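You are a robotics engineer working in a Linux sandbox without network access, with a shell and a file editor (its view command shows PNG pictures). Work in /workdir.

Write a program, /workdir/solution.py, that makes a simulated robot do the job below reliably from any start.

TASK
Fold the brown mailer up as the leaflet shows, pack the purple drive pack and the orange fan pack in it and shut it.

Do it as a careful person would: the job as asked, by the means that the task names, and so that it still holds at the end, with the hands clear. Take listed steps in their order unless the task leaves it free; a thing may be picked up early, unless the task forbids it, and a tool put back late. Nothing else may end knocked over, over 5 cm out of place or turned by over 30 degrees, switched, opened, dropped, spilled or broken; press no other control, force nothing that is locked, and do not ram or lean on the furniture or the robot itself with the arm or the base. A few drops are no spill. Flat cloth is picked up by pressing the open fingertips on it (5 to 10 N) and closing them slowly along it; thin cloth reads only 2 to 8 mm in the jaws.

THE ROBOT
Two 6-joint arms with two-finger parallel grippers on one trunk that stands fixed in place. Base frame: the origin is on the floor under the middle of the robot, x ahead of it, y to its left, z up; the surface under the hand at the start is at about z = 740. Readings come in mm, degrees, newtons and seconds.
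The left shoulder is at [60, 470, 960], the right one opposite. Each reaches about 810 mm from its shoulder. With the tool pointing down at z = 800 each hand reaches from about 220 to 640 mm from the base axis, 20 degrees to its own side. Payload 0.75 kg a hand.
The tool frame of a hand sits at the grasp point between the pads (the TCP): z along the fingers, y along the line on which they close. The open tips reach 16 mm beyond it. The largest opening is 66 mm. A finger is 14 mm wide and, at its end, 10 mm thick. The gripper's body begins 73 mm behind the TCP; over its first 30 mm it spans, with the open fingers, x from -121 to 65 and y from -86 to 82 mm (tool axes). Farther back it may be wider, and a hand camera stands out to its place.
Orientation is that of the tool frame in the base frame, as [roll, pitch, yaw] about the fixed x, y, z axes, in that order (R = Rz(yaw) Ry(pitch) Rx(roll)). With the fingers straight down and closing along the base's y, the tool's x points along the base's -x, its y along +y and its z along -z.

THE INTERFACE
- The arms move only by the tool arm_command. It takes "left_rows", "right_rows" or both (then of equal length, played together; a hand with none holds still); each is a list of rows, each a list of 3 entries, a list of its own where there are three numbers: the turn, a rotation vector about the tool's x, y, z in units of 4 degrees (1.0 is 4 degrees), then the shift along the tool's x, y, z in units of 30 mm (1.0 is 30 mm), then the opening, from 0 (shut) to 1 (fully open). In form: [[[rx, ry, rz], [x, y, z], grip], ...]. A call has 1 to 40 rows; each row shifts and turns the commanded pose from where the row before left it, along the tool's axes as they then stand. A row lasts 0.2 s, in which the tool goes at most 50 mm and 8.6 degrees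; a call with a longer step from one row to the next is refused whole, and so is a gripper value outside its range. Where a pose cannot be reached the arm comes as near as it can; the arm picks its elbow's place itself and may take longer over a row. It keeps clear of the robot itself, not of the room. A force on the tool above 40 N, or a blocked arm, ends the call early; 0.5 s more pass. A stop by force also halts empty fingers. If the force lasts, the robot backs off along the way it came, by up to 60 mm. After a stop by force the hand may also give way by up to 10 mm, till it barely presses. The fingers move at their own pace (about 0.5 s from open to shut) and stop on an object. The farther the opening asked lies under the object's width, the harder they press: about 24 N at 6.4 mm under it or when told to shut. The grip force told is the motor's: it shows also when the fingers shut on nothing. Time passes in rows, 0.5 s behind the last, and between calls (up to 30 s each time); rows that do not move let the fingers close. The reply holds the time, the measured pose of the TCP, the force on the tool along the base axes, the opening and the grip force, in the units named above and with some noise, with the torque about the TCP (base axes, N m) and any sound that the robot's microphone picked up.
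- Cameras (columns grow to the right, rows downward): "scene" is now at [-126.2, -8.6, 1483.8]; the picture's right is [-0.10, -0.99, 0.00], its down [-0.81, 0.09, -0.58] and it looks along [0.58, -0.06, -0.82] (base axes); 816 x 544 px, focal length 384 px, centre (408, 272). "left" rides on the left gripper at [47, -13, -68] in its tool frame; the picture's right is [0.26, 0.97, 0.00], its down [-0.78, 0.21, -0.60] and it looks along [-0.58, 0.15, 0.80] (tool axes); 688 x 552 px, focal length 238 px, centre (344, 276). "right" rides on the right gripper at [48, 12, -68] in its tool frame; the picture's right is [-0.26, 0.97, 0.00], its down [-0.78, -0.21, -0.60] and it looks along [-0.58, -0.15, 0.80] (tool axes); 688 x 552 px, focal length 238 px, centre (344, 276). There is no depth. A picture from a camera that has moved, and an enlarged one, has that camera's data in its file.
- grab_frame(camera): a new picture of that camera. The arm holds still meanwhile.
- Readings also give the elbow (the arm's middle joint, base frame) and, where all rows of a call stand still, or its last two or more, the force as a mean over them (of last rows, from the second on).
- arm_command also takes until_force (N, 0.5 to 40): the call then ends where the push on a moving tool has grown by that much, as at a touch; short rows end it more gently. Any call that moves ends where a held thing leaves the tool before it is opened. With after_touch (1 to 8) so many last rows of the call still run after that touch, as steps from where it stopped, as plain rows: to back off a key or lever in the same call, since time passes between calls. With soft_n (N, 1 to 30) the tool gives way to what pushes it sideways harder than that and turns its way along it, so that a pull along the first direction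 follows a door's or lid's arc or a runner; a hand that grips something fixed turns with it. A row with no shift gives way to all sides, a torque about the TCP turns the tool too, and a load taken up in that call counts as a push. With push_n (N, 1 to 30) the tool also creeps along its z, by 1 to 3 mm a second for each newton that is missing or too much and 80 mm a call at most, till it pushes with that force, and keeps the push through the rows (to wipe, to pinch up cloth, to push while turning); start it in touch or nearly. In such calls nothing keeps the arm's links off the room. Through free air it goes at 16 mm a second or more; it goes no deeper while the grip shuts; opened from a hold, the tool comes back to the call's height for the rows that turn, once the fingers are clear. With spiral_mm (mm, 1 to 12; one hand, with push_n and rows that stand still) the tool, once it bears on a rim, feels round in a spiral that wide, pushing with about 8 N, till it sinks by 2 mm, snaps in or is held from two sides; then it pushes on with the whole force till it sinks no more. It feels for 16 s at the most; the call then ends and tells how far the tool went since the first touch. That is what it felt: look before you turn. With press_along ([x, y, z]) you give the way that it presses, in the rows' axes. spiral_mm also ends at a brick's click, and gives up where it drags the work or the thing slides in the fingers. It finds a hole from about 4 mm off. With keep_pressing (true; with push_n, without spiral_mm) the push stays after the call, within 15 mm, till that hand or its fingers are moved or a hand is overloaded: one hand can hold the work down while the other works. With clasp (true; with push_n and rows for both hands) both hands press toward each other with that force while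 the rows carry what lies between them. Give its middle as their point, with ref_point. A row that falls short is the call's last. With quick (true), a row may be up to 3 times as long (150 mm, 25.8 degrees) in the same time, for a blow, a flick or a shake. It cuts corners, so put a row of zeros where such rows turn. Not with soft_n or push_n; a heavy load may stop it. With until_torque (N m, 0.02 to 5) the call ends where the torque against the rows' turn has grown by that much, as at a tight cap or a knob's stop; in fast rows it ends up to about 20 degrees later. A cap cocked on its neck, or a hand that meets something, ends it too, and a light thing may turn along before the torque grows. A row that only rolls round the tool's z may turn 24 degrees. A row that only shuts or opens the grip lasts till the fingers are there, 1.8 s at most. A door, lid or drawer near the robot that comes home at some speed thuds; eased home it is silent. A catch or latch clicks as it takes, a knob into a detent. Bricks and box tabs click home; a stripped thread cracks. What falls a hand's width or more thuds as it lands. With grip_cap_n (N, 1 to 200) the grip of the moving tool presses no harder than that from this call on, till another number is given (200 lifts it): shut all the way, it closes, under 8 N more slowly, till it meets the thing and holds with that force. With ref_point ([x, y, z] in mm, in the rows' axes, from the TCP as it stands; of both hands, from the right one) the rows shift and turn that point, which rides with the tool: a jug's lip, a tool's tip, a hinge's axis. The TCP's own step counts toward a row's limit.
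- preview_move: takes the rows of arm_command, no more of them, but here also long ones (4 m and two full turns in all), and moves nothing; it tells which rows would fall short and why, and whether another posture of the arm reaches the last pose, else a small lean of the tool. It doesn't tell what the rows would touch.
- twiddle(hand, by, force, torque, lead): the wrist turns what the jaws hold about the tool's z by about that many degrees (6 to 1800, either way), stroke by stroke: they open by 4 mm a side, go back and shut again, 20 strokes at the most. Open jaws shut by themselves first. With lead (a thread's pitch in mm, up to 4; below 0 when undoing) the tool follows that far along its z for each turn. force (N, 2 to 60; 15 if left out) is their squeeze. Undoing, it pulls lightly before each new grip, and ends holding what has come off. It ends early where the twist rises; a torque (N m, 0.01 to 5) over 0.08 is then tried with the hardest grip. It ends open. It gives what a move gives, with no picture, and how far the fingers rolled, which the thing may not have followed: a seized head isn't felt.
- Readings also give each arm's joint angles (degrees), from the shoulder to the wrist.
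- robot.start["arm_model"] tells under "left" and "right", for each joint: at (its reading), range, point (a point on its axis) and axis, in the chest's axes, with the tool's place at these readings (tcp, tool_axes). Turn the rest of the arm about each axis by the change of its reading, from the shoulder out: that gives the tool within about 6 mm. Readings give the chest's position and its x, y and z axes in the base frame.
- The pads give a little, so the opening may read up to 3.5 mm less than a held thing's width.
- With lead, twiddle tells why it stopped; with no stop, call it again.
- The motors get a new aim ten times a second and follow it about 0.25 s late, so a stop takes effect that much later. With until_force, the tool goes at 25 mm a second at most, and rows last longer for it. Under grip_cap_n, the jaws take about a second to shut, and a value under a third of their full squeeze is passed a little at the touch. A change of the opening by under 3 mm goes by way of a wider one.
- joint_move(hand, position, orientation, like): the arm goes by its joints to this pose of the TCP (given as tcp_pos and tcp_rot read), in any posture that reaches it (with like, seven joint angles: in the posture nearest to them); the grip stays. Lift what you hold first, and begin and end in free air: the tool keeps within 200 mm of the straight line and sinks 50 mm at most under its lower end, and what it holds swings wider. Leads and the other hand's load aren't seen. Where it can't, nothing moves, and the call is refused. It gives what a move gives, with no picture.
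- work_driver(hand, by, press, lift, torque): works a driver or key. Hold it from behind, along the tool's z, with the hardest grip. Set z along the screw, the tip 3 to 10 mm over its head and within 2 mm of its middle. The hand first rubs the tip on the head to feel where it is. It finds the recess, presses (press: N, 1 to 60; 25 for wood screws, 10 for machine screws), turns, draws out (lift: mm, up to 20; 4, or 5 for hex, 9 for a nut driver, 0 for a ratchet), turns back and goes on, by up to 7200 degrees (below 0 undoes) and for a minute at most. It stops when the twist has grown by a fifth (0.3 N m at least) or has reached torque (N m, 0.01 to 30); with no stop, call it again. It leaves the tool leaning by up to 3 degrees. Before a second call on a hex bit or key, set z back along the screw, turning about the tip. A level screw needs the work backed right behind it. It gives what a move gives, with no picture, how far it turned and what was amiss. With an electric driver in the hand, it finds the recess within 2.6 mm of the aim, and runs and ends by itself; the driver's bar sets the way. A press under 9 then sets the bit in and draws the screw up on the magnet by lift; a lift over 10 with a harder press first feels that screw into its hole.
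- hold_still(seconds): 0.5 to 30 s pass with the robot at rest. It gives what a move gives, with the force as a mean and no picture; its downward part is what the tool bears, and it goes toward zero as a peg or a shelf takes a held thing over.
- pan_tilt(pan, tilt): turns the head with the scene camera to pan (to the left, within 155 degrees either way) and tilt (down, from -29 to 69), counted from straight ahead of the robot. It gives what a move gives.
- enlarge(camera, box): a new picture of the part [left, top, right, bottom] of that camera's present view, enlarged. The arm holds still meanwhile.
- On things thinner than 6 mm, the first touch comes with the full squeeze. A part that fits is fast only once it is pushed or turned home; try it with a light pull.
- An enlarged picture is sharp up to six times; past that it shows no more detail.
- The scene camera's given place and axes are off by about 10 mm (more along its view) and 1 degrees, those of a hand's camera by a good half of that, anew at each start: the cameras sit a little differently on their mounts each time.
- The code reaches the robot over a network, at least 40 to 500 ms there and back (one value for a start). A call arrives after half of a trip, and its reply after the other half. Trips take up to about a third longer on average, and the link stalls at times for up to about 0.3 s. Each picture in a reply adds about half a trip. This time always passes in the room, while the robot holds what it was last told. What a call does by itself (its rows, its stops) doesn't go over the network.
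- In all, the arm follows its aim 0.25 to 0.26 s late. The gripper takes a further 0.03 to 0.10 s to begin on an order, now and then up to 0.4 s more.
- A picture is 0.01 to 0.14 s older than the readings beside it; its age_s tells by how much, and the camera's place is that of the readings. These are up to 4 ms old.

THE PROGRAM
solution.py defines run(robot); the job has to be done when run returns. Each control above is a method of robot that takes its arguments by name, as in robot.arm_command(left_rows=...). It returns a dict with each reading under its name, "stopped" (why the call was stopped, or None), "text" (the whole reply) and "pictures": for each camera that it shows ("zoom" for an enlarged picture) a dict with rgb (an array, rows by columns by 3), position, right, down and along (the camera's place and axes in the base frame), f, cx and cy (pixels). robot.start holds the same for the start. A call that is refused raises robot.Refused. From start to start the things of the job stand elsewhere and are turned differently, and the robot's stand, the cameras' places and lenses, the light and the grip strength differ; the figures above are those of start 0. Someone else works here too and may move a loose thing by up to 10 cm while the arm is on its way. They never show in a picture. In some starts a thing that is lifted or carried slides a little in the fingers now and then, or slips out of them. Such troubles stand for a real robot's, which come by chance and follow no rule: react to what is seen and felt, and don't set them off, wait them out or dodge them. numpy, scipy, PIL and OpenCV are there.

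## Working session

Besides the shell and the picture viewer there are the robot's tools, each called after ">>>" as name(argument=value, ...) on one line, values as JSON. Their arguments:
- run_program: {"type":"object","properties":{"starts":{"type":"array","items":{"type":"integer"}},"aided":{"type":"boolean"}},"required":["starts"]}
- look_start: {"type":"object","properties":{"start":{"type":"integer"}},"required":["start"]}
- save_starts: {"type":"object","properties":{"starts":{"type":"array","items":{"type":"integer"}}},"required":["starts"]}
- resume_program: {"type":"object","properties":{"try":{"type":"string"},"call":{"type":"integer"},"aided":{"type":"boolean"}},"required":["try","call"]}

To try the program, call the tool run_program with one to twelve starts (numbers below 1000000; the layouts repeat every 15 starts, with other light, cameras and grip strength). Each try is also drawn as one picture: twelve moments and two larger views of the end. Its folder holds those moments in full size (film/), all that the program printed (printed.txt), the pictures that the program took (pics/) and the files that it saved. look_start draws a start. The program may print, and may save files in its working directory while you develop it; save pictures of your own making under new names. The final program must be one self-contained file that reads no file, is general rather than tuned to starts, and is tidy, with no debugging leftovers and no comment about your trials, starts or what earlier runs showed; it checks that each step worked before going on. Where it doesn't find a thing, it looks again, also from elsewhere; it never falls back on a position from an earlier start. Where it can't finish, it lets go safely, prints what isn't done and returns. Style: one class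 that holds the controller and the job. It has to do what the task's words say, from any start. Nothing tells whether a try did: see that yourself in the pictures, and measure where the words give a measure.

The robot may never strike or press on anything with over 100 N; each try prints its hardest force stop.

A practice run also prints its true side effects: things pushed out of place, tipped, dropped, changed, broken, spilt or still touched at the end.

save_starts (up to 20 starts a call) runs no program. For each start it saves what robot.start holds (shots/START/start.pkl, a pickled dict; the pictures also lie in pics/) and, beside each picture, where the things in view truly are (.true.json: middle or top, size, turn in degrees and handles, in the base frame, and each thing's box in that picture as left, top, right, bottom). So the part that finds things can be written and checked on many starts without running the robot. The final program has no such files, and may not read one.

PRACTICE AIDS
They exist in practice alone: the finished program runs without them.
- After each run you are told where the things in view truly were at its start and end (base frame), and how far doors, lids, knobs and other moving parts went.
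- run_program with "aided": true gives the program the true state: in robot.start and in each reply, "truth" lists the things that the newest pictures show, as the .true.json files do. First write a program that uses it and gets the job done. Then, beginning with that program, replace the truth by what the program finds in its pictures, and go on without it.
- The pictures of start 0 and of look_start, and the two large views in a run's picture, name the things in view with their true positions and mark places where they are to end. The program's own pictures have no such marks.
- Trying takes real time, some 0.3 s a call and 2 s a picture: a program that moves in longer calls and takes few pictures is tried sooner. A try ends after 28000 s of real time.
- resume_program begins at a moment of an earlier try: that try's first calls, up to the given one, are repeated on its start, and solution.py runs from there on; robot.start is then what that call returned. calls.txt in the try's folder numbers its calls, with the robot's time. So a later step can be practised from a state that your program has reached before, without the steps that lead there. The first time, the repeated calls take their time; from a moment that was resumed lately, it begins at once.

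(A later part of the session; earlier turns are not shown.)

```bash
cd /workdir; cat src/a_head.py src/b_kin.py src/c_model.py src/d_vision.py
```

```text
"""Fold a roll-end mailer from its flat blank, pack two packs in it and shut it.

Places are in the mailer's frame unless said otherwise: the origin lies on the table under the middle of its
floor, u points to the lid, v to the left and z up. A hand's place is that of its fingertips. Units: mm, degrees, N.
"""
from contextlib import suppress

import cv2
import numpy as np
from scipy.optimize import least_squares
from scipy.spatial.transform import Rotation

HANDS = ('left', 'right')
SIDE = {'left': 1, 'right': -1}
OTHER = {'left': 'right', 'right': 'left'}
TABLE = 740.0
TIP = 16.0
WRIST = 199.8
JAWS = 66.0
U, V, Z = np.eye(3)
CELL = 3.0
BENCH_X, BENCH_Y = np.arange(150, 780, CELL), np.arange(-540, 540, CELL)
PACKS = {'orange': (50.0, 50.0, 17.0), 'purple': (105.0, 38.0, 16.0)}
STOWED = {'orange': -55.0, 'purple': 28.5}

# Joints from the shoulder out: limits, and how far the motors' aim must lead for weight, friction and each N m.
# The second rows count for each metre that the wrist stands out from the shoulder.
LOW = np.array([-174, -103, 3, -174, -104, -174.0])
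HIGH = np.array([174, 69, 177, 174, 125, 174.0])
SAG = np.array([[0, 0, -0.38, 0, 0, 0], [0, -2.9, 0, 0, 0, 0]])
FRICTION = np.array([[0.18, 0.47, 0.45, 0.2, 0.28, 0.22], [0, 1.3, 0, 0, 0, 0]])
GIVE = np.array([0.2, 0.28, 0.23, 1.1, 0.5, 1.1])

# Where each unknown lies in the estimator's state.
POSE, FOLDS, HEAD = slice(0, 3), slice(3, 19), slice(19, 25)
OFFSET = {'left': slice(25, 31), 'right': slice(31, 37)}
PLAY = {'left': slice(37, 43), 'right': slice(43, 49)}
MOUNT = {'left': slice(49, 55), 'right': slice(55, 61)}


def vec(*values):
    return np.array(values, float)


def sin(a):
    return np.sin(np.radians(a))


def cos(a):
    return np.cos(np.radians(a))


def turn(axis, angle=None):
    """Rotation about an axis, or by a rotation vector."""
    return Rotation.from_rotvec(np.multiply(axis, 1.0 if angle is None else angle), degrees=True).as_matrix()


def rotvec(rotation):
    return Rotation.from_matrix(rotation).as_rotvec(degrees=True)


def down(azimuth, tilt, roll=0):
    """Fingers down, their tips swung toward the azimuth; at roll 0 they close level, with the camera below."""
    return turn(Z, azimuth) @ turn(V, 180 - tilt) @ turn(Z, roll)


def across(hand, lean, tilt):
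    """Fingers down and closing along v, with the hand leaning out to its side and tilted toward the robot."""
    return turn(U, -SIDE[hand] * lean) @ down(0, tilt, 180)


def blank():
    """The panels as they lie flat: parent, the way that each points, and its outline from hinge end to hinge end."""
    def both(half):
        return half + [(u, -v) for u, v in half[::-1]]

    panels = {
        'floor': (None, U, both([(-48.5, 95.7), (48.5, 95.7)])),
        'front': ('floor', -U, both([(-48.5, 93.5), (-104.3, 93.5), (-104.3, 11), (-96.5, 7.8), (-93.3, 0.1)])),
        'back': ('floor', U, both([(48.5, 93.5), (104.4, 93.5)])),
        'lid': ('back', U, both([(104.4, 87.5), (199.1, 87.5)])),
        'tuck': ('lid', U, both([(199.1, 83), (229, 83), (237.3, 81.4), (244.2, 76.8), (248.7, 69.8), (250.3, 61.5)]))}
    ear = [(50.3, 93.5), (50.3, 133.8), (54, 137.3), (86, 137.3), (101, 112.2), (102.8, 93.5)]
    for hand, s in SIDE.items():
        for name, parent, outline in (
                ('front ear', 'front', [(-u, v) for u, v in ear]),
                ('back ear', 'back', ear),
                ('outer', 'floor', [(-49.1, 95.7), (-49.1, 151.7), (49.1, 151.7), (49.1, 95.7)]),
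                ('top', hand + ' outer', [(-46.2, 151.7), (-46, 156.4), (46, 156.4), (46.2, 151.7)]),
                ('inner', hand + ' top', [(-46, 156.4), (-43.1, 210.4), (-10, 210.4), (-8.5, 212.3), (8.5, 212.3),
                                          (10, 210.4), (43.1, 210.4), (46, 156.4)]),
                ('wing', 'lid', [(106, 87.5), (109, 98.5), (116, 110), (127, 121.3), (146, 134.4), (177.5, 134.4),
                                 (194, 87.5)])):
            panels[f'{hand} {name}'] = (parent, s * V, [(u, s * v) for u, v in outline])
    return panels


class Failed(Exception):
    """A step that did not work."""


class MailerJob:
    """Sees, moves and does the job."""

    def __init__(self, robot):
        self.robot = robot
        self.reading = dict(robot.start)
        self.random = np.random.default_rng(0)
        self.sent, self.aim, self.load, self.grip, self.packs = {}, {}, {}, {}, {}
        self.held, self.trim = dict.fromkeys(HANDS), dict.fromkeys(HANDS, 0.0)
        self.holder, self.clicks, self.effort = None, 0, 0
        self.build_model()
        self.start_estimate()
        self.take_readings()
        for hand in HANDS:
            self.grip[hand] = min(self.reading[hand + '_gripper_width'], JAWS)

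    # ---------------------------------------------------------------- arm geometry

    @staticmethod
    def forward(hand, q):
        """TCP, tool axes, and a point and an axis of each joint, in the base frame."""
        s = SIDE[hand]
        p, R, points, axes = vec(60, 470 * s, 960), np.eye(3), [], []
        for axis, angle, link in ((-s * Z, q[0], (0, 0, 0)), (V, q[1], (59.55, 0, 300)), (V, q[2] - 90, (300, 0, 0)),
                                  (-s * U, q[3], (0, 0, 0)), (V, q[4], (0, 0, 0)), (-s * U, q[5], (WRIST, 0, 0))):
            points.append(p)
            axes.append(R @ axis)
            R = R @ turn(axis, angle)
            p = p + R @ link
        return p, np.c_[-R[:, 2], R[:, 1], R[:, 0]], np.array(points), np.array(axes)

    @staticmethod
    def inverse(hand, p, R):
        """Joint angles for a pose of the TCP, or None beyond the reach."""
        s = SIDE[hand]
        w = p - WRIST * R[:, 2] - (60, 470 * s, 960)
        d, upper, fore = np.linalg.norm(w), np.hypot(59.55, 300), 300
        if d >= upper + fore:
            return None
        waist, rise, a, b = np.degrees([np.arctan2(w[1], w[0]), np.arcsin(w[2] / d),
                                        np.arccos((upper ** 2 + d * d - fore ** 2) / (2 * upper * d)),
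                                        np.arccos((fore ** 2 + d * d - upper ** 2) / (2 * fore * d))])
        shoulder = 90 - rise - a - np.degrees(np.arctan2(59.55, 300))
        wrist = (turn(Z, waist) @ turn(V, b - rise)).T @ np.c_[R[:, 2], R[:, 1], -R[:, 0]]
        e = Rotation.from_matrix(wrist).as_euler('XYX', degrees=True)
        return vec(-s * waist, shoulder, b - rise + 90 - shoulder, -s * e[0], e[1], -s * e[2])

    def read_pose(self, hand):
        return vec(*self.reading[hand + '_tcp_pos']), Rotation.from_euler('xyz', self.reading[hand + '_tcp_rot'], degrees=True).as_matrix()

    def joints(self, hand):
        return self.inverse(hand, *self.read_pose(hand))

    # ---------------------------------------------------------------- the mailer's model

    def build_model(self):
        """Hinges, convex outlines, and points along all edges and creases."""
        self.panels = blank()
        self.names = list(self.panels)
        self.hinges, self.hulls, rows = [], [], []
        self.carries = np.eye(len(self.names), dtype=bool)
        outlines = [np.float32(panel[2]) for panel in self.panels.values()]
        for k, (parent, way, _) in enumerate(self.panels.values()):
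            line = outlines[k]
            self.hinges.append((vec(*line[0], 1), np.cross(way, Z)))
            if parent:
                self.carries[:, k] |= self.carries[:, self.names.index(parent)]
            hull = cv2.convexHull(line)[:, 0].astype(float)
            along = np.roll(hull, -1, 0) - hull
            normals = np.c_[along[:, 1], -along[:, 0]] / np.linalg.norm(along, axis=1)[:, None]
            self.hulls.append((normals, (normals * hull).sum(1)))
            sense = np.sign(cv2.contourArea(line, oriented=True))
            for i, (a, b) in enumerate(zip(line, np.roll(line, -1, 0))):
                length = np.linalg.norm(b - a)
                tangent = sense * (b - a) / length
                n = int(length / 4)
                for point in a + np.outer((np.arange(n) + 0.5) / max(n, 1), b - a):
                    crease = i == len(line) - 1
                    shared = any(cv2.pointPolygonTest(o, point.tolist(), True) > -0.3
                                 for j, o in enumerate(outlines) if j != k)
                    if parent and (crease or not shared):
                        rows.append((k, crease, *point, 1, *tangent, 0))
        rows = np.array(rows, float)
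        self.owner, self.crease = rows[:, 0].astype(int), rows[:, 1] > 0
        self.flat, self.tangents = rows[:, 2:5], rows[:, 5:8]
        grid = np.mgrid[-105:255:10, -215:216:10, 1:2].reshape(3, -1).T
        owner, index = np.nonzero([(grid[:, :2] @ normals.T <= limits).all(1) for normals, limits in self.hulls])
        self.skin = np.r_[self.owner[::2], owner], np.r_[self.flat[::2], grid[index]]

    def index(self, name):
        return 2 + self.names.index(name)

    def angle(self, name):
        return self.x[self.index(name)]

    def placed(self, x):
        """Rotation and shift that take each panel from the flat blank to the base frame."""
        Rs, ts = [turn(Z, x[2])], [vec(x[0], x[1], TABLE)]
        for k in range(1, len(self.names)):
            j = self.names.index(self.panels[self.names[k]][0])
            point, axis = self.hinges[k]
            R = turn(axis, x[2 + k])
            Rs.append(Rs[j] @ R)
            ts.append(ts[j] + Rs[j] @ (point - R @ point))
        return np.array(Rs), np.array(ts)

    def hits(self, Rs, ts, eye, points):
        """For each ray from the eye and each panel: how far beyond the ray's point it is met, or inf."""
        result = np.full((len(points), len(Rs)), np.inf)
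        reach = np.linalg.norm(points - eye, axis=1)
        for k, (normals, limits) in enumerate(self.hulls):
            origin, rays = Rs[k].T @ (eye - ts[k]), (points - eye) @ Rs[k]
            share = (1 - origin[2]) / (rays[:, 2] + 1e-12)
            inside = ((origin[:2] + share[:, None] * rays[:, :2]) @ normals.T <= limits + 0.7).all(1) & (share > 0)
            result[inside, k] = ((share - 1) * reach)[inside]
        return result

    def panel(self, name, folds):
        """A panel's rotation and shift in the mailer's frame, with some folds at given angles."""
        x = self.x.copy()
        x[POSE] = 0
        for fold, angle in folds.items():
            x[self.index(fold)] = angle
        Rs, ts = self.placed(x)
        k = self.names.index(name)
        return Rs[k], ts[k] - TABLE * Z

    # ---------------------------------------------------------------- seeing

    def start_estimate(self):
        """The mailer's pose and folds, and the errors of cameras and joints, are estimated together."""
        self.x, self.slack, spread = np.zeros((3, 61))
        spread[HEAD] = 8, 8, 14, 1, 1, 1
        self.mounts, self.white = {}, {}
        for hand in HANDS:
            spread[OFFSET[hand]] = 1, 1, 1, 2, 2, 2
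            spread[MOUNT[hand]] = 4, 4, 7, 0.6, 0.6, 0.6
            p, R = self.read_pose(hand)
            eye, axes = self.given_camera(self.reading['pictures'][hand])
            self.mounts[hand] = R.T @ (eye - p), R.T @ axes
        self.P = np.diag(spread ** 2)

    def doubt(self, where, spread, value=None):
        """Widen the estimate of some unknowns; with a value, start them afresh."""
        i = np.arange(len(self.x))[where]
        if value is not None:
            self.x[i] = value
            self.P[i, :] = self.P[:, i] = 0
        self.P[i, i] += np.square(spread)

    @staticmethod
    def given_camera(picture):
        axes = np.c_[picture['right'], picture['down'], picture['along']]
        return vec(*picture['position']), Rotation.from_matrix(axes).as_matrix()

    def camera(self, view, x):
        """The camera's true place and axes, and the twist by which each unknown moves it."""
        spin, shift = np.zeros((len(x), 3)), np.zeros((len(x), 3))
        name = view['camera']
        if name == 'scene':
            own, (eye, axes) = HEAD, self.given_camera(view)
        else:
            own = MOUNT[name]
            p, R, points, joints = self.forward(name, view['joints'] + x[OFFSET[name]] + x[PLAY[name]])
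            eye, axes = p + R @ self.mounts[name][0], R @ self.mounts[name][1]
            spin[OFFSET[name]] = spin[PLAY[name]] = np.radians(joints)
            shift[OFFSET[name]] = shift[PLAY[name]] = np.cross(points, np.radians(joints))
        eye = eye + axes @ x[own][:3]
        spin[own][3:] = np.radians(axes.T)
        shift[own] = np.r_[axes.T, np.cross(eye, np.radians(axes.T))]
        return eye, axes @ turn(x[own][3:]), spin, shift

    @staticmethod
    def project(view, eye, axes, points):
        local = (points - eye) @ axes
        depth = np.maximum(local[..., 2], 1)
        return view['f'] * local[..., :2] / depth[..., None] + (view['cx'] - 0.5, view['cy'] - 0.5), depth

    @staticmethod
    def sample(image, pixels):
        return cv2.remap(image, np.float32(pixels), None, cv2.INTER_LINEAR, borderMode=cv2.BORDER_CONSTANT)

    def prepare(self, picture, camera):
        """Adds the packs' outlines, and layers of brownness, log brightness and freedom from the robot and the packs."""
        view = dict(picture, camera=camera, joints=self.joints(camera) if camera in HANDS else None, blobs={})
        rgb = cv2.GaussianBlur(np.float32(picture['rgb']), (0, 0), 0.8) + 8
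        light, hues = np.log(rgb.mean(2)), -np.diff(np.log(rgb), axis=2)
        hues -= self.white.setdefault(camera, np.median(hues[light > np.percentile(light, 80)], 0))
        red, yellow = hues[..., 0], hues[..., 1]
        brown = red + yellow
        hidden = np.uint8((light < np.percentile(light, 95) - 1.15) & (cv2.blur(brown, (5, 5)) < 0.25))
        hidden = cv2.morphologyEx(hidden, cv2.MORPH_OPEN, np.ones((7, 7)))
        for name, mask in (('purple', (yellow < -0.17) & (red > 0.04)), ('orange', (red > 0.32) & (yellow > 0.22))):
            mask = cv2.morphologyEx(np.uint8(mask), cv2.MORPH_OPEN, np.ones((2, 2)), anchor=(0, 0))
            mask = np.roll(mask, (1, 1), (0, 1))
            count, parts = cv2.connectedComponents(cv2.dilate(mask, np.ones((7, 7))))
            sizes = np.bincount((parts * mask).ravel(), minlength=count)[1:]
            view['blobs'][name] = [cv2.convexHull(cv2.findNonZero(np.uint8(parts == k + 1) * mask))[:, 0]
                                   for k in np.argsort(-sizes)[:4] if sizes[k] > 40]
            for hull in view['blobs'][name][:1]:
                cv2.fillConvexPoly(hidden, hull, 1)
        view['layers'] = np.dstack([brown, light, 1 - np.float32(cv2.dilate(hidden, np.ones((5, 5))))])
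        return view

    def edges(self, view, x):
        """The model's edge points that the camera should see, and how they move in the picture with the unknowns."""
        Rs, ts = self.placed(x)
        eye, axes, spin, shift = self.camera(view, x)
        R = Rs[self.owner]
        points = np.einsum('nij,nj->ni', R, self.flat) + ts[self.owner]
        rays = (points - eye) / np.linalg.norm(points - eye, axis=1)[:, None]
        facing = (R[:, :, 2] * rays).sum(1)
        points = points - R[:, :, 2] * np.clip(facing / 0.15, -1, 1)[:, None]
        tangents = np.einsum('nij,nj->ni', R, self.tangents)
        across = np.cross(tangents, rays)
        slant = np.linalg.norm(across, axis=1)
        across *= (np.sign((across * np.cross(tangents, R[:, :, 2])).sum(1)) / (slant + 1e-9))[:, None]
        pixels, depth = self.project(view, eye, axes, points)
        height, width = view['rgb'].shape[:2]
        keep = (depth > 25) & (slant > 0.3) & (np.abs(pixels - (width / 2, height / 2)) < (width / 2 - 4, height / 2 - 4)).all(1)
        keep &= ~self.crease | (np.abs(x[2 + self.owner]) > 30)
        keep = np.flatnonzero(keep)
        keep = keep[self.hits(Rs, ts, eye, points[keep]).min(1) > -4]
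        points, pixels, depth, across, owner = points[keep], pixels[keep], depth[keep], across[keep], self.owner[keep]
        behind = self.hits(Rs, ts, eye, points + 3 * across).min(1)
        along = self.project(view, eye, axes, points + tangents[keep])[0] - pixels
        along /= np.linalg.norm(along, axis=1)[:, None]
        normals = along[:, ::-1] * (1, -1)
        normals *= np.sign((normals * (self.project(view, eye, axes, points + across)[0] - pixels)).sum(1))[:, None]
        centred = (pixels - (view['cx'] - 0.5, view['cy'] - 0.5)) / view['f']
        slope = np.c_[normals, -(normals * centred).sum(1)] @ axes.T * (view['f'] / depth)[:, None]
        spin, shift = -spin, -shift
        shift[:2] = U, V
        pivots = np.array([ts[0]] + [Rs[k] @ self.hinges[k][0] + ts[k] for k in range(1, len(Rs))])
        spin[2:19] = np.radians([Z] + [Rs[k] @ self.hinges[k][1] for k in range(1, len(Rs))])
        shift[2:19] = np.cross(pivots, spin[2:19])
        jacobian = slope @ shift.T + np.cross(points, slope) @ spin.T
        jacobian[:, 2:19] *= self.carries[:, owner].T
        slit = (np.abs(behind) < 5) & (np.abs(x[2 + owner]) < 10) & ~self.crease[keep]
        return dict(pixels=pixels, normals=normals, along=along, jacobian=jacobian, owner=owner, keep=keep,
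                    outline=np.isinf(behind), scale=view['f'] / depth, weight=slant[keep] * ~slit)

    def strengths(self, view, edges, reach):
        """How much the picture looks like each edge, pixel by pixel across it, and where it can be seen."""
        steps = np.arange(-reach - 4, reach + 5)
        lines = edges['pixels'][:, None] + steps[:, None] * edges['normals'][:, None]
        profile = np.mean([self.sample(view['layers'], lines + k * edges['along'][:, None]) for k in (-2, 0, 2)], 0)

        def at(*offsets):
            return np.mean([profile[:, 4 + k:4 + k + 2 * reach + 1] for k in offsets], 0)

        inner, outer = at(-3, -2, -1), at(1, 2, 3)
        step = inner - outer
        free = at(-4, -2, 0, 2, 4)[..., 2] > 0.98
        outline = np.clip(step[..., 0] / 0.26, 0, 1.3) * (step[..., 0] < 0.65)
        line = np.minimum(at(-4, -3)[..., 1], at(3, 4)[..., 1]) - at(-1, 0, 1)[..., 1]
        inside = np.tanh(np.maximum(np.abs(step[..., 1]), 1.5 * line) / 0.2) * 0.9
        return np.where(edges['outline'][:, None], outline, inside) * free, free

    def support(self, view, x, slack=1.5):
        """For each panel, how much of its edge the picture bears out, and how much of it is in view."""
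        edges = self.edges(view, x)
        if len(edges['owner']) < 2:
            return np.zeros((2, len(self.names)))
        strength, free = self.strengths(view, edges, 8)
        near = np.exp(-0.5 * (np.arange(-8, 9) / (1 + slack * edges['scale'][:, None])) ** 2)
        seen = edges['weight'] * free[:, 8] * np.where(edges['outline'], 1, 0.6)
        found = np.minimum(strength * near, 1).max(1)
        return np.array([np.bincount(edges['owner'], w, len(self.names)) for w in (found * seen, seen)])

    def fit(self, view, least=0.5):
        """Updates the estimate from one picture if at least this share of the edges in view is found in it."""
        x, P = self.x.copy(), self.P
        edges = self.edges(view, x)
        if len(edges['owner']) < 15:
            return False
        x += self.search(view, edges)
        for slack in (3.0, 2.0, 1.4, 1.0, 1.0):
            edges = self.edges(view, x)
            if len(edges['owner']) < 15:
                return False
            strength, free = self.strengths(view, edges, 12)
            width = 0.8 + slack * edges['scale']
            steps = np.arange(-12, 13)
            vote = strength ** 4 * np.exp(-0.5 * (steps / width[:, None]) ** 2)
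            vote *= np.abs(steps - steps[vote.argmax(1)][:, None]) <= 2
            sure = vote.max(1) / (vote.max(1) + 0.08) * edges['weight']
            peak = strength ** 4 * (vote > 0)
            miss = (peak * steps).sum(1) / (peak.sum(1) + 1e-9)
            weight = sure / (1 + np.where(edges['outline'], 1.0, 2.5) * edges['scale']) ** 2
            H = edges['jacobian']
            gain = np.linalg.solve(np.eye(len(x)) + P @ (H.T * weight) @ H, P)
            x = self.x + gain @ (H.T * weight) @ (miss + H @ (x - self.x))
        found, seen = self.support(view, x).sum(1)
        if found < least * (seen + 4):
            return False
        self.x, self.P = x, (gain + gain.T) / 2
        return True

    def search(self, view, edges):
        """A coarse step of the unknowns that lays the edges on the picture's, by sampling the likely ones."""
        values, vectors = np.linalg.eigh(self.P)
        root = vectors * np.sqrt(np.maximum(values, 0))
        modes, sizes, back = np.linalg.svd(edges['jacobian'] @ root, full_matrices=False)
        n = max(1, min(10, int((sizes > 0.7 * np.sqrt(len(modes))).sum())))
        moves = modes[:, :n] * sizes[:n]
        reach = int(np.clip(3 * np.linalg.norm(moves, axis=1).max(), 8, 90))
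        strength, free = self.strengths(view, edges, reach)
        strength = np.float32(np.where(free, np.minimum(strength, 1), 0.25))
        weight = edges['weight'] * np.where(edges['outline'], 1, 0.5)
        mean, spread, rows = np.zeros(n), 1.3 * np.eye(n), np.arange(len(moves))
        for blur in np.geomspace(max(reach / 10, 2), 1.5, 7):
            size = 2 * int(blur) + 1
            soft = cv2.GaussianBlur(cv2.dilate(strength, np.ones((1, size))), (2 * size + 1, 1), blur / 2)
            tries = np.vstack([mean, mean + self.random.standard_normal((700, n)) @ spread])
            cells = np.clip(np.rint(tries @ moves.T).astype(int) + reach, 0, 2 * reach)
            order = np.argsort(1.5 * (tries ** 2).sum(1) - soft[rows, cells] @ weight)
            best = tries[order[:30]]
            mean = best[:10].mean(0)
            spread = 1.2 * np.linalg.cholesky(np.cov(best.T).reshape(n, n) + 1e-4 * np.eye(n)).T
        return root @ back[:n].T @ mean

    def expect(self, folds, spread=8.0, slack=3.0):
        """Starts the estimate of some folds afresh; slack is how much they may change between two looks."""
        where = [self.index(name) for name in folds]
        self.doubt(where, spread, list(folds.values()))
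        self.slack[where] = slack
```

```bash
cd /workdir; cat src/e_find.py src/f_move.py
```

```text
    def picture(self, camera, middle=None, radius=None):
        """A new picture; of the part round a point (base frame) if one is given."""
        if middle is None:
            return self.prepare(self.call('grab_frame', camera=camera)['pictures'][camera], camera)
        whole = self.whole_scene if camera == 'scene' else self.picture(camera)
        height, width = whole['rgb'].shape[:2]
        pixel, depth = self.project(whole, *self.camera(whole, self.x)[:2], middle)
        half = min(whole['f'] * radius / depth, height / 2) * vec(width / height, 1)
        pixel = np.clip(pixel, half, (width, height) - half)
        box = [int(round(k)) for k in (*(pixel - half), *(pixel + half))]
        return self.prepare(self.call('enlarge', camera=camera, box=box)['pictures']['zoom'], camera)

    def view_of_mailer(self, camera):
        if camera in HANDS:
            self.doubt(PLAY[camera], (0.15, 0.2, 0.2, 0.3, 0.3, 0.4), 0)
            return self.picture(camera)
        origin, axes = self.frame()
        return self.picture(camera, origin + axes @ vec(60, 0, 20), 190)

    def loosen(self, scale):
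        """Allows for the mailer having shifted, and its folds having given, since the last look."""
        self.doubt(POSE, scale * vec(4, 4, 2))
        self.doubt(FOLDS, min(scale, 1.5) * self.slack[FOLDS])

    def look(self, hand):
        """Brings the estimate up to date with a hand's camera, before that hand touches the mailer."""
        view = self.view_of_mailer(hand)
        self.loosen(0.4)
        if not self.fit(view, 0.7):
            before = self.x[:2].copy()
            self.gauge()
            if np.linalg.norm(self.x[:2] - before) > 20:
                raise Failed('the mailer was not where it had been')
            self.fit(view, 0.55)

    def gauge(self, *folds):
        """Brings the estimate up to date with the head camera; the named folds may stand at any angle."""
        for scale in (1, 4, None):
            if scale is None:
                self.find_mailer(folds)
            view = self.view_of_mailer('scene')
            self.loosen(scale or 1)
            fitted = self.fit(view, 0.7)
            if any([self.scan(view, {name: np.arange(0, 150, 4)}) for name in folds]) or not fitted:
                fitted = self.fit(view, 0.6 if scale is None else 0.7)
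            if fitted:
                return
        raise Failed('the mailer does not look as it should')

    def likeness(self, view, x):
        """How well the picture bears out the model's edges, and that the model covers what is brown in it."""
        eye, axes = self.camera(view, x)[:2]
        brown, free = view['layers'][::4, ::4, 0], view['layers'][::4, ::4, 2]
        shape = np.zeros(brown.shape, np.uint8)
        for R, t, (_, _, outline) in zip(*self.placed(x), self.panels.values()):
            pixels = self.project(view, eye, axes, np.c_[outline, np.ones(len(outline))] @ R.T + t)[0]
            cv2.fillPoly(shape, [np.int32(np.rint(np.clip(pixels, -4000, 4000) / 4))], 1)
        pixel = 4 * np.linalg.norm(self.frame()[0] - eye) / view['f']
        found, seen = self.support(view, x, 2.0).sum(1)
        return found - 0.5 * seen + (np.clip((brown - 0.17) / 0.1, -1, 1) * free)[shape > 0].sum() * pixel ** 2 / 150

    def scan(self, view, angles):
        """Tries folds at these angles, and starts them afresh where the picture bears them out clearly better."""
        where = [self.index(name) for name in angles]
        tries = np.tile(self.x, (np.prod([len(k) for k in angles.values()]), 1))
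        tries[:, where] = np.stack(np.meshgrid(*angles.values()), -1).reshape(-1, len(where))
        scores = np.array([self.likeness(view, x) for x in tries])
        best = tries[scores.argmax(), where]
        better = scores.max() > self.likeness(view, self.x) + 2.5 and np.abs(best - self.x[where]).max() > 4
        if better:
            self.expect(dict(zip(angles, best)), 4)
        return better

    def top_view(self, view, image, xs, ys, height):
        points = np.dstack([*np.meshgrid(xs, ys), np.full((len(ys), len(xs)), TABLE + height)])
        return self.sample(image, self.project(view, *self.camera(view, self.x)[:2], points)[0])

    def match_outline(self, view, yaws):
        """Lays the mailer's outline on the picture in all places and these turns; returns the best score and pose."""
        xs, ys = np.arange(-100, 950, 3.0), np.arange(-690, 690, 3.0)
        layers = self.top_view(view, view['layers'], xs, ys, 1)
        free = layers[..., 2] > 0.9
        bench = free & (np.abs(xs - 450) < 200) & (np.abs(ys) < 330)[:, None]
        table = np.percentile(layers[..., 0][bench], 25) if bench.any() else 0
        brown = np.float32(np.clip((layers[..., 0] - table - 0.17) / 0.12, -1, 1) * free)
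        eye, x, best = self.camera(view, self.x)[0], self.x.copy(), (-1, None)
        for x[2] in yaws:
            shape = np.zeros((191, 191), np.float32)
            for R, t, (_, _, outline) in zip(*self.placed(x), self.panels.values()):
                rays = np.c_[outline, np.ones(len(outline))] @ R.T + t - eye
                shadow = (eye + rays * (TABLE + 1 - eye[2]) / rays[:, 2:])[:, :2]
                cv2.fillPoly(shape, [np.int32(np.rint((shadow - x[:2]) / 3 + 95))], 1)
            shape = 2 * shape - cv2.dilate(shape, np.ones((17, 17)))
            _, score, _, (i, j) = cv2.minMaxLoc(cv2.matchTemplate(brown, shape / np.abs(shape).sum(), cv2.TM_CCORR))
            if score > best[0]:
                best = score, (xs[i + 95], ys[j + 95], x[2])
        return best

    def find_mailer(self, folds=()):
        """Searches the whole bench for the mailer, with the head turned other ways if need be."""
        yaws = np.arange(-60, 61, 3) if self.x[FOLDS].any() else np.arange(-180, 180, 3)
        for head in (None, (0, 50), (15, 56), (-15, 56), (0, 54)):
            if head:
                self.call('pan_tilt', pan=head[0], tilt=head[1])
                self.doubt(HEAD, (1, 1, 1, 0.2, 0.2, 0.2))
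            self.whole_scene = self.picture('scene')
            score, pose = self.match_outline(self.whole_scene, yaws)
            if score > 0.35:
                self.doubt(POSE, (20, 20, 4), pose)
                self.doubt([self.index(name) for name in folds], 15)
                self.fit(self.whole_scene, 0.4)
                if self.fit(self.view_of_mailer('scene'), 0.5):
                    return
        raise Failed('the mailer was not found')

    def fit_fingertips(self, view):
        """Fixes a hand camera on its mount by the upper corners of the open fingertips."""
        hand = view['camera']
        own = MOUNT[hand]

        def corners(error):
            eye, axes = self.mounts[hand]
            half = self.reading[hand + '_gripper_width'] / 2
            return self.project(view, eye + axes @ error[:3], axes @ turn(error[3:]),
                                np.array([(8.7, -half, TIP), (8.7, half, TIP)]))[0]

        light = view['layers'][..., 1]
        dark = cv2.morphologyEx(np.uint8(light < np.percentile(light, 95) - 1.0), cv2.MORPH_OPEN, np.ones((2, 2)))
        parts = cv2.connectedComponents(dark)[1]
        expected, seen = corners(self.x[own]), []
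        for pixel, inward in zip(expected, (1, -1)):
            rows, columns = np.nonzero(np.isin(parts, [k for k in np.unique(parts[-1]) if k]))
            points = np.c_[columns, rows]
            points = points[(np.abs(points - pixel) < (65, 55)).all(1)]
            if len(points) < 50:
                return False
            lead = points @ (0.6 * inward, -1)
            seen.append(points[lead > lead.max() - 1].mean(0) + (0.3 * inward - 0.5, -0.8))
        H = np.zeros((4, len(self.x)))
        H[:, own] = np.transpose([(corners(self.x[own] + step) - expected).ravel() for step in np.eye(6)])
        miss, spread = (seen - expected).ravel(), H @ self.P @ H.T + np.eye(4)
        if miss @ np.linalg.solve(spread, miss) > 30:
            return False
        gain = self.P @ H.T @ np.linalg.inv(spread)
        self.x, self.P = self.x + gain @ miss, self.P - gain @ H @ self.P
        return True

    def fit_outline(self, view, hull, size, placing, guesses):
        """Lays a pack on a coloured patch, which may be partly hidden; returns the misfit (mm) and the unknowns.

        placing turns the unknowns into the pack's middle and axes in the base frame.
        """
        eye, axes = self.camera(view, self.x)[:2]
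        corners = (np.mgrid[0:2, 0:2, 0:2].reshape(3, -1).T - 0.5) * size
        ways = np.array([cos(np.arange(0, 360, 7.5)), sin(np.arange(0, 360, 7.5))])
        extent = (hull @ ways).max(0) + 0.5

        def misses(unknowns):
            middle, R = placing(unknowns)
            pixels, depth = self.project(view, eye, axes, middle + corners @ R.T)
            miss = (extent - (pixels @ ways).max(0)) * depth.mean() / view['f']
            return np.where(miss > 0, miss, -1.5 * np.log1p(np.abs(miss) / 1.5))

        best = min((least_squares(misses, guess, max_nfev=25) for guess in guesses), key=lambda result: result.cost)
        return np.sqrt(np.mean(best.fun ** 2)), best.x

    def spot(self, view, name):
        """Where a pack lies, as x, y and yaw in the base frame, if this picture shows it."""
        size, (eye, axes) = PACKS[name], self.camera(view, self.x)[:2]
        found = [(1.8 + 0.8 * np.linalg.norm(eye - self.frame()[0]) / view['f'], None)]
        for hull in view['blobs'][name]:
            rays = np.c_[(hull - (view['cx'] - 0.5, view['cy'] - 0.5)) / view['f'], np.ones(len(hull))] @ axes.T
            if rays[:, 2].max() < -0.1:
                middle, sides, yaw = cv2.minAreaRect(np.float32(eye + rays * (TABLE + 12 - eye[2]) / rays[:, 2:])[:, :2].copy())
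                if 0.4 < sides[0] * sides[1] / (size[0] * size[1]) < 2.5 and 170 < middle[0] < 780 and abs(middle[1]) < 560:
                    found.append(self.fit_outline(view, hull, size, lambda k: (vec(*k[:2], TABLE + 1 + size[2] / 2), turn(Z, k[2])),
                                                  [(*middle, yaw + k) for k in (0, 45, 90)]))
        return min(found, key=lambda option: option[0])[1]

    def find_pack(self, name):
        """Looks for a pack with the head camera, and then from above with the hands' cameras."""
        self.whole_scene = self.picture('scene')
        rough = self.spot(self.whole_scene, name)
        for near in (rough, self.packs.get(name), self.x):
            place = None if near is None else self.spot(self.picture('scene', vec(*near[:2], TABLE), 130), name)
            if place is not None:
                return place
        if rough is not None:
            return rough
        origin, axes = self.frame()
        for hand, s in SIDE.items():
            for x, y, azimuth, tilt in ((400, 260, -90, 0), (500, 200, -30, 30), (340, 60, -60, 0)):
                self.travel(hand, (vec(x, s * y, TABLE + 230) - origin) @ axes, axes.T @ down(s * azimuth, tilt), over=230)
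                place = self.spot(self.picture(hand), name)
                if place is not None:
                    break
            self.park(hand, 230)
            if place is not None:
                return place
        raise Failed(f'the {name} pack was not found')

    # ---------------------------------------------------------------- moving

    def call(self, name, **arguments):
        try:
            reply = getattr(self.robot, name)(**arguments)
        except self.robot.Refused as refusal:
            raise Failed(f'{name} was refused ({refusal})') from refusal
        self.reading.update(reply)
        self.clicks += 'click' in reply['text']
        return reply

    def take_readings(self):
        """Both hands aim at where they stand, as they do after a stop."""
        for hand in HANDS:
            self.sent[hand], self.aim[hand], self.load[hand] = self.read_pose(hand), self.joints(hand), np.zeros(3)

    def led(self, hand, q, sliding, push):
        """Where the motors must aim to bring the soft joints to q against weight, friction and a push."""
        p, R, points, axes = self.forward(hand, q)
        stretch = vec(1, np.linalg.norm((points[4] - points[0])[:2]) / 1000)
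        torques = np.cross(axes, p + TIP * R[:, 2] - points) @ push / 1000
        return q + self.trim[hand] + stretch @ SAG + stretch @ FRICTION * sliding + GIVE * torques

    def settle(self, hand):
        """A move by the joints on the spot: after it the commanded pose is known exactly."""
        q = self.led(hand, self.aim[hand], 0, self.load[hand])
        p, R = self.sent[hand] = self.forward(hand, q)[:2]
        self.call('joint_move', hand=hand, position=list(p), like=list(np.insert(q, 2, 0)),
                  orientation=list(Rotation.from_matrix(R).as_euler('xyz', degrees=True)))

    def frame(self):
        return vec(*self.x[:2], TABLE), turn(Z, self.x[2])

    def error(self, hand):
        return self.x[OFFSET[hand]] + self.x[PLAY[hand]]

    def pose_at(self, hand, q):
        """The fingertips' true place and axes at these joint readings."""
        origin, axes = self.frame()
        p, R = self.forward(hand, q + self.error(hand))[:2]
        return (p + TIP * R[:, 2] - origin) @ axes, axes.T @ R

    def tip(self, hand):
        return self.pose_at(hand, self.joints(hand))[0]

    def aimed(self, hand):
        return self.pose_at(hand, self.aim[hand])

    def solve(self, hand, p, R, near=None):
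        """The joint readings that put the fingertips there, or None.

        On a way on from the joints near, the hand may lean or roll a little off where the arm's range ends.
        """
        origin, axes = self.frame()
        p, R = origin + axes @ p, axes @ R
        if near is not None:
            arm = p - (WRIST + TIP) * R[:, 2] - (60, 470 * SIDE[hand], 960)
            length = np.linalg.norm(arm)
            short = np.clip(length - 606 * cos(max(12 - np.degrees(arm[2] / length), 9)), 0, 35)
            R = turn(np.cross(R[:, 2], arm / length), np.degrees(short / (WRIST + TIP))) @ R
        q = self.inverse(hand, p - TIP * R[:, 2], R)
        if q is None:
            return None
        q -= self.error(hand)
        if near is not None:
            roll = near[5] + (q[5] - near[5] + 180) % 360 - 180
            q[5] = roll - np.clip(roll - np.clip(roll, LOW[5], HIGH[5]), -10, 10)
        return q if (q >= LOW - 1e-6).all() and (q <= HIGH + 1e-6).all() else None

    @staticmethod
    def body(hand, grip):
        """The hand as boxes in its tool frame: lower and upper corners."""
        y, w = -13 * SIDE[hand], grip / 2
        boxes = [(-22, 27, -80, 80, -98, -73), (-42, 18, -23, 23, -135, -95), (-121, -70, -22, 22, -138, -95),
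                 (-75, -40, -22, 22, -135, -112), (25, 64, y - 13, y + 13, -92, -68), (-30, 30, -30, 30, -230, -135)]
        for x, y, low, high in ((8, 11, -2, 16), (14, 16, -20, -2), (21, 22, -38, -20), (28, 27, -73, -38)):
            boxes += [(-x, x, w, w + y, low, high), (-x, x, -w - y, -w, low, high)]
        return vec(*boxes)[:, ::2], vec(*boxes)[:, 1::2]

    def body_points(self, hand, grip):
        low, high = self.body(hand, grip)
        grid = np.mgrid[0:1:3j, 0:1:7j, 0:1:3j].reshape(3, -1).T
        return (low[:, None] + grid * (high - low)[:, None]).reshape(-1, 3)

    def clearance(self, joints, grips):
        """The gap between the two hands."""
        poses = {hand: self.forward(hand, joints[hand] + self.error(hand))[:2] for hand in HANDS}
        gap = np.inf
        if np.linalg.norm(poses['left'][0] - poses['right'][0]) < 400:
            for hand, other in OTHER.items():
                points = self.body_points(hand, grips[hand]) @ poses[hand][1].T + poses[hand][0]
                points = (points - poses[other][0]) @ poses[other][1]
                low, high = self.body(other, grips[other])
                outside = np.maximum(0, np.maximum(low[:, None] - points, points - high[:, None]))
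                gap = min(gap, np.linalg.norm(outside, axis=2).min())
        return gap

    def move(self, paths, pace=20.0, least=1):
        """Takes each hand through its list of (place, axes, opening, push); what is None or left out stays."""
        axes = self.frame()[1]
        now = {hand: [*self.aimed(hand), self.grip[hand], self.load[hand] @ axes] for hand in paths}
        tracks = {hand: [] for hand in paths}
        for k in range(max(map(len, paths.values()))):
            goals, count = {}, least
            for hand, path in paths.items():
                given = (*path[min(k, len(path) - 1)], None, None, None)
                goals[hand] = [old if new is None else np.array(new, float) for old, new in zip(now[hand], given)]
                count = max(count, np.linalg.norm(goals[hand][0] - now[hand][0]) / pace,
                            np.linalg.norm(rotvec(now[hand][1].T @ goals[hand][1])) / min(6.5, 2 + pace / 2))
            count = int(np.ceil(count))
            for hand, (p, R, grip, push) in goals.items():
                p0, R0, grip0, push0 = now[hand]
                for t in np.arange(1, count + 1) / count:
                    near = tracks[hand][-1][0] if tracks[hand] else self.aim[hand]
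                    q = self.solve(hand, p0 + t * (p - p0), R0 @ turn(t * rotvec(R0.T @ R)), near)
                    if q is None:
                        raise Failed(f'the {hand} hand cannot reach {np.round(p)}')
                    tracks[hand].append((q, grip0 + t * (grip - grip0), axes @ (push0 + t * (push - push0))))
            now = goals
        self.play(tracks)

    def go(self, hand, *path, pace=20.0, least=1):
        self.move({hand: path}, pace, least)

    def play(self, tracks):
        """Sends tracks of (joints, opening, push)."""
        steps = len(next(iter(tracks.values())))
        gap = self.clearance(self.aim, self.grip)
        for k in range(steps):
            joints = {**self.aim, **{hand: track[k][0] for hand, track in tracks.items()}}
            if self.clearance(joints, {**self.grip, **{hand: track[k][1] for hand, track in tracks.items()}}) < min(2, gap):
                raise Failed('the hands would meet')
        rows = {hand + '_rows': [] for hand in tracks}
        for hand, track in tracks.items():
            trailing = self.joints(hand)
            for k, (q, grip, push) in enumerate(track + 3 * track[-1:]):
                sliding = np.clip((q - trailing) / 0.02, -1, 1) * (k < steps + 2)
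                trailing = trailing + 0.4 * (q - trailing)
                p, R = self.forward(hand, self.led(hand, q, sliding, push))[:2]
                p0, R0 = self.sent[hand]
                spin, shift = rotvec(R0.T @ R), (p - p0) @ R0
                spin *= 8.5 / max(np.linalg.norm(spin), 8.5)
                shift *= 49 / max(np.linalg.norm(shift), 49)
                rows[hand + '_rows'].append([list(spin / 4), list(shift / 30), float(np.clip(grip / JAWS, 0, 1))])
                self.sent[hand] = p0 + R0 @ shift, R0 @ turn(spin)
            self.aim[hand], self.grip[hand], self.load[hand] = track[-1]
        for k in range(0, steps + 3, 40):
            stopped = self.call('arm_command', **{name: part[k:k + 40] for name, part in rows.items()})['stopped']
            if stopped:
                self.take_readings()
                if 'left the tool' in stopped:
                    return self.play({hand: track[-1:] * 2 for hand, track in tracks.items()})
                raise Failed(f'a hand was stopped ({stopped})')

    def squeeze(self, hand, opening, rows=2):
        """Moves the fingers alone, which no sudden giving of the card can stop."""
        self.grip[hand] = opening
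        self.call('arm_command', **{hand + '_rows': rows * [[[0, 0, 0], [0, 0, 0], opening / JAWS]]})

    def pinch(self, hand):
        self.go(hand, (None, None, 0), least=4)
        if self.reading[hand + '_gripper_width'] < 0.4:
            raise Failed(f'the {hand} fingers missed the card')

    def let_up(self, hand):
        """Takes the push off before the fingertips move, so that they drag nothing along."""
        self.go(hand, (None, None, None, 2 * Z), (self.aimed(hand)[0] + 6 * Z, None, None, 0 * Z), least=3)
        self.doubt(POSE, (3, 3, 1))

    def room(self, hand, q, grip):
        """The gap between a hand, with what it holds, and the mailer."""
        Rs, ts = self.placed(self.x)
        p, R = self.forward(hand, q + self.error(hand))[:2]
        points = (np.einsum('nij,nj->ni', Rs[self.skin[0]], self.skin[1]) + ts[self.skin[0]] - p) @ R
        low, high = self.body(hand, grip)
        if self.held[hand]:
            half = vec(*PACKS[self.held[hand]]) * (0.5, 0.5, 1)
            low, high = np.vstack([low, TIP * Z - half]), np.vstack([high, TIP * Z + half])
        return np.linalg.norm(np.maximum(0, np.maximum(low[:, None] - points, points - high[:, None])), axis=2).min()

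    def route(self, hand, places, first, last):
        """Joints along straight lines through places, as the wrist turns by its joints from first to last; or None."""
        lengths = np.cumsum(np.r_[0, np.linalg.norm(np.diff(places, axis=0), axis=1) + 1])
        count = int(max(np.abs(last - first).sum() / 9, np.abs(last - first).max() / 6, lengths[-1] / 30)) + 2
        route = []
        for t in np.arange(1, count + 1) / count:
            q = first + t * (last - first)
            place = vec(*[np.interp(t * lengths[-1], lengths, k) for k in np.transpose(places)])
            straight = self.solve(hand, place, self.pose_at(hand, q)[1], q)
            if straight is None and len(places) > 2:
                return None
            route.append(q if straight is None else straight)
        return route

    def travel(self, hand, p, R, grip=None, over=120):
        """Up to a height, across by a way that is clear of the mailer, and down to a pose."""
        if self.load[hand].any():
            self.let_up(hand)
        p, (p0, R0) = vec(*p), self.aimed(hand)
        grip = self.grip[hand] if grip is None else grip
        first, last = (place + max(0, over - place[2]) * Z for place in (p0, p))
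        ends = self.solve(hand, first, R0, self.aim[hand]), self.solve(hand, last, R, np.zeros(6))
        if ends[0] is None or ends[1] is None:
            raise Failed(f'the {hand} hand cannot reach {np.round(p)}')
        wanted, best = min(20, *(self.room(hand, q, grip) - 2 for q in ends)), (-1, None)
        for detour in ((), [(-20, 230, 130)], [(-20, 150, 200)], [(-50, 100, 130), (0, 280, 130)], [(-20, 60, 240)], [(140, 260, 150)]):
            detour = sorted((vec(*place) * (1, SIDE[hand], 1) for place in detour), key=lambda place: np.linalg.norm(place - first))
            route = self.route(hand, [first, *detour, last], *ends)
            gap = min(self.room(hand, q, max(grip, self.grip[hand])) for q in route) if route else -1
            best = max(best, (gap, route), key=lambda option: option[0])
            if gap >= wanted:
                break
        if best[0] < min(wanted, 4):
            raise Failed(f'the {hand} hand has no clear way to {np.round(p)}')
        if p0[2] < over:
            self.go(hand, (first,), pace=30)
        self.play({hand: [(q, grip, np.zeros(3)) for q in best[1]]})
        if np.linalg.norm(self.tip(hand) - self.aimed(hand)[0]) > 8:
            self.settle(hand)
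        self.learn_trim(hand)
        if p[2] < over:
            self.go(hand, (p,), pace=25)
            self.learn_trim(hand)

    def learn_trim(self, hand):
        """In free air, what the joints fall short of their aim is led by from now on."""
        self.trim[hand] = np.clip(self.trim[hand] + 0.4 * np.clip(self.aim[hand] - self.joints(hand), -0.6, 0.6), -1.5, 1.5)

    def park(self, hand, over=120):
        """Out of the head camera's way, beside the work."""
        origin, axes = self.frame()
        place = (vec(330, 390 * SIDE[hand], 980) - origin) @ axes
        if np.linalg.norm(self.aimed(hand)[0] - place) > 20:
            self.travel(hand, place, axes.T @ down(0, 0), over=over)

    def let_go(self):
        """From wherever a step has ended: frees the card, draws each hand back along its fingers and parks it."""
        hands = sorted(HANDS, key=lambda hand: hand == self.holder)
        self.holder = None
        for hand in hands:
            with suppress(Failed):
                if self.load[hand].any():
                    self.go(hand, (None, None, None, 0 * Z), least=3)
                width = self.reading[hand + '_gripper_width']
                if width > 0.4 and not self.held[hand]:
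                    self.go(hand, (None, None, min(width + 40, JAWS)), least=4)
                p, R = self.aimed(hand)
                if p[2] < 220:
                    self.go(hand, (p - 20 * R[:, 2] + 5 * Z,), pace=5)
                    self.go(hand, (p - 100 * R[:, 2] + 5 * Z,), pace=12)
        for hand in hands:
            with suppress(Failed):
                self.settle(hand)
                self.park(hand)
```

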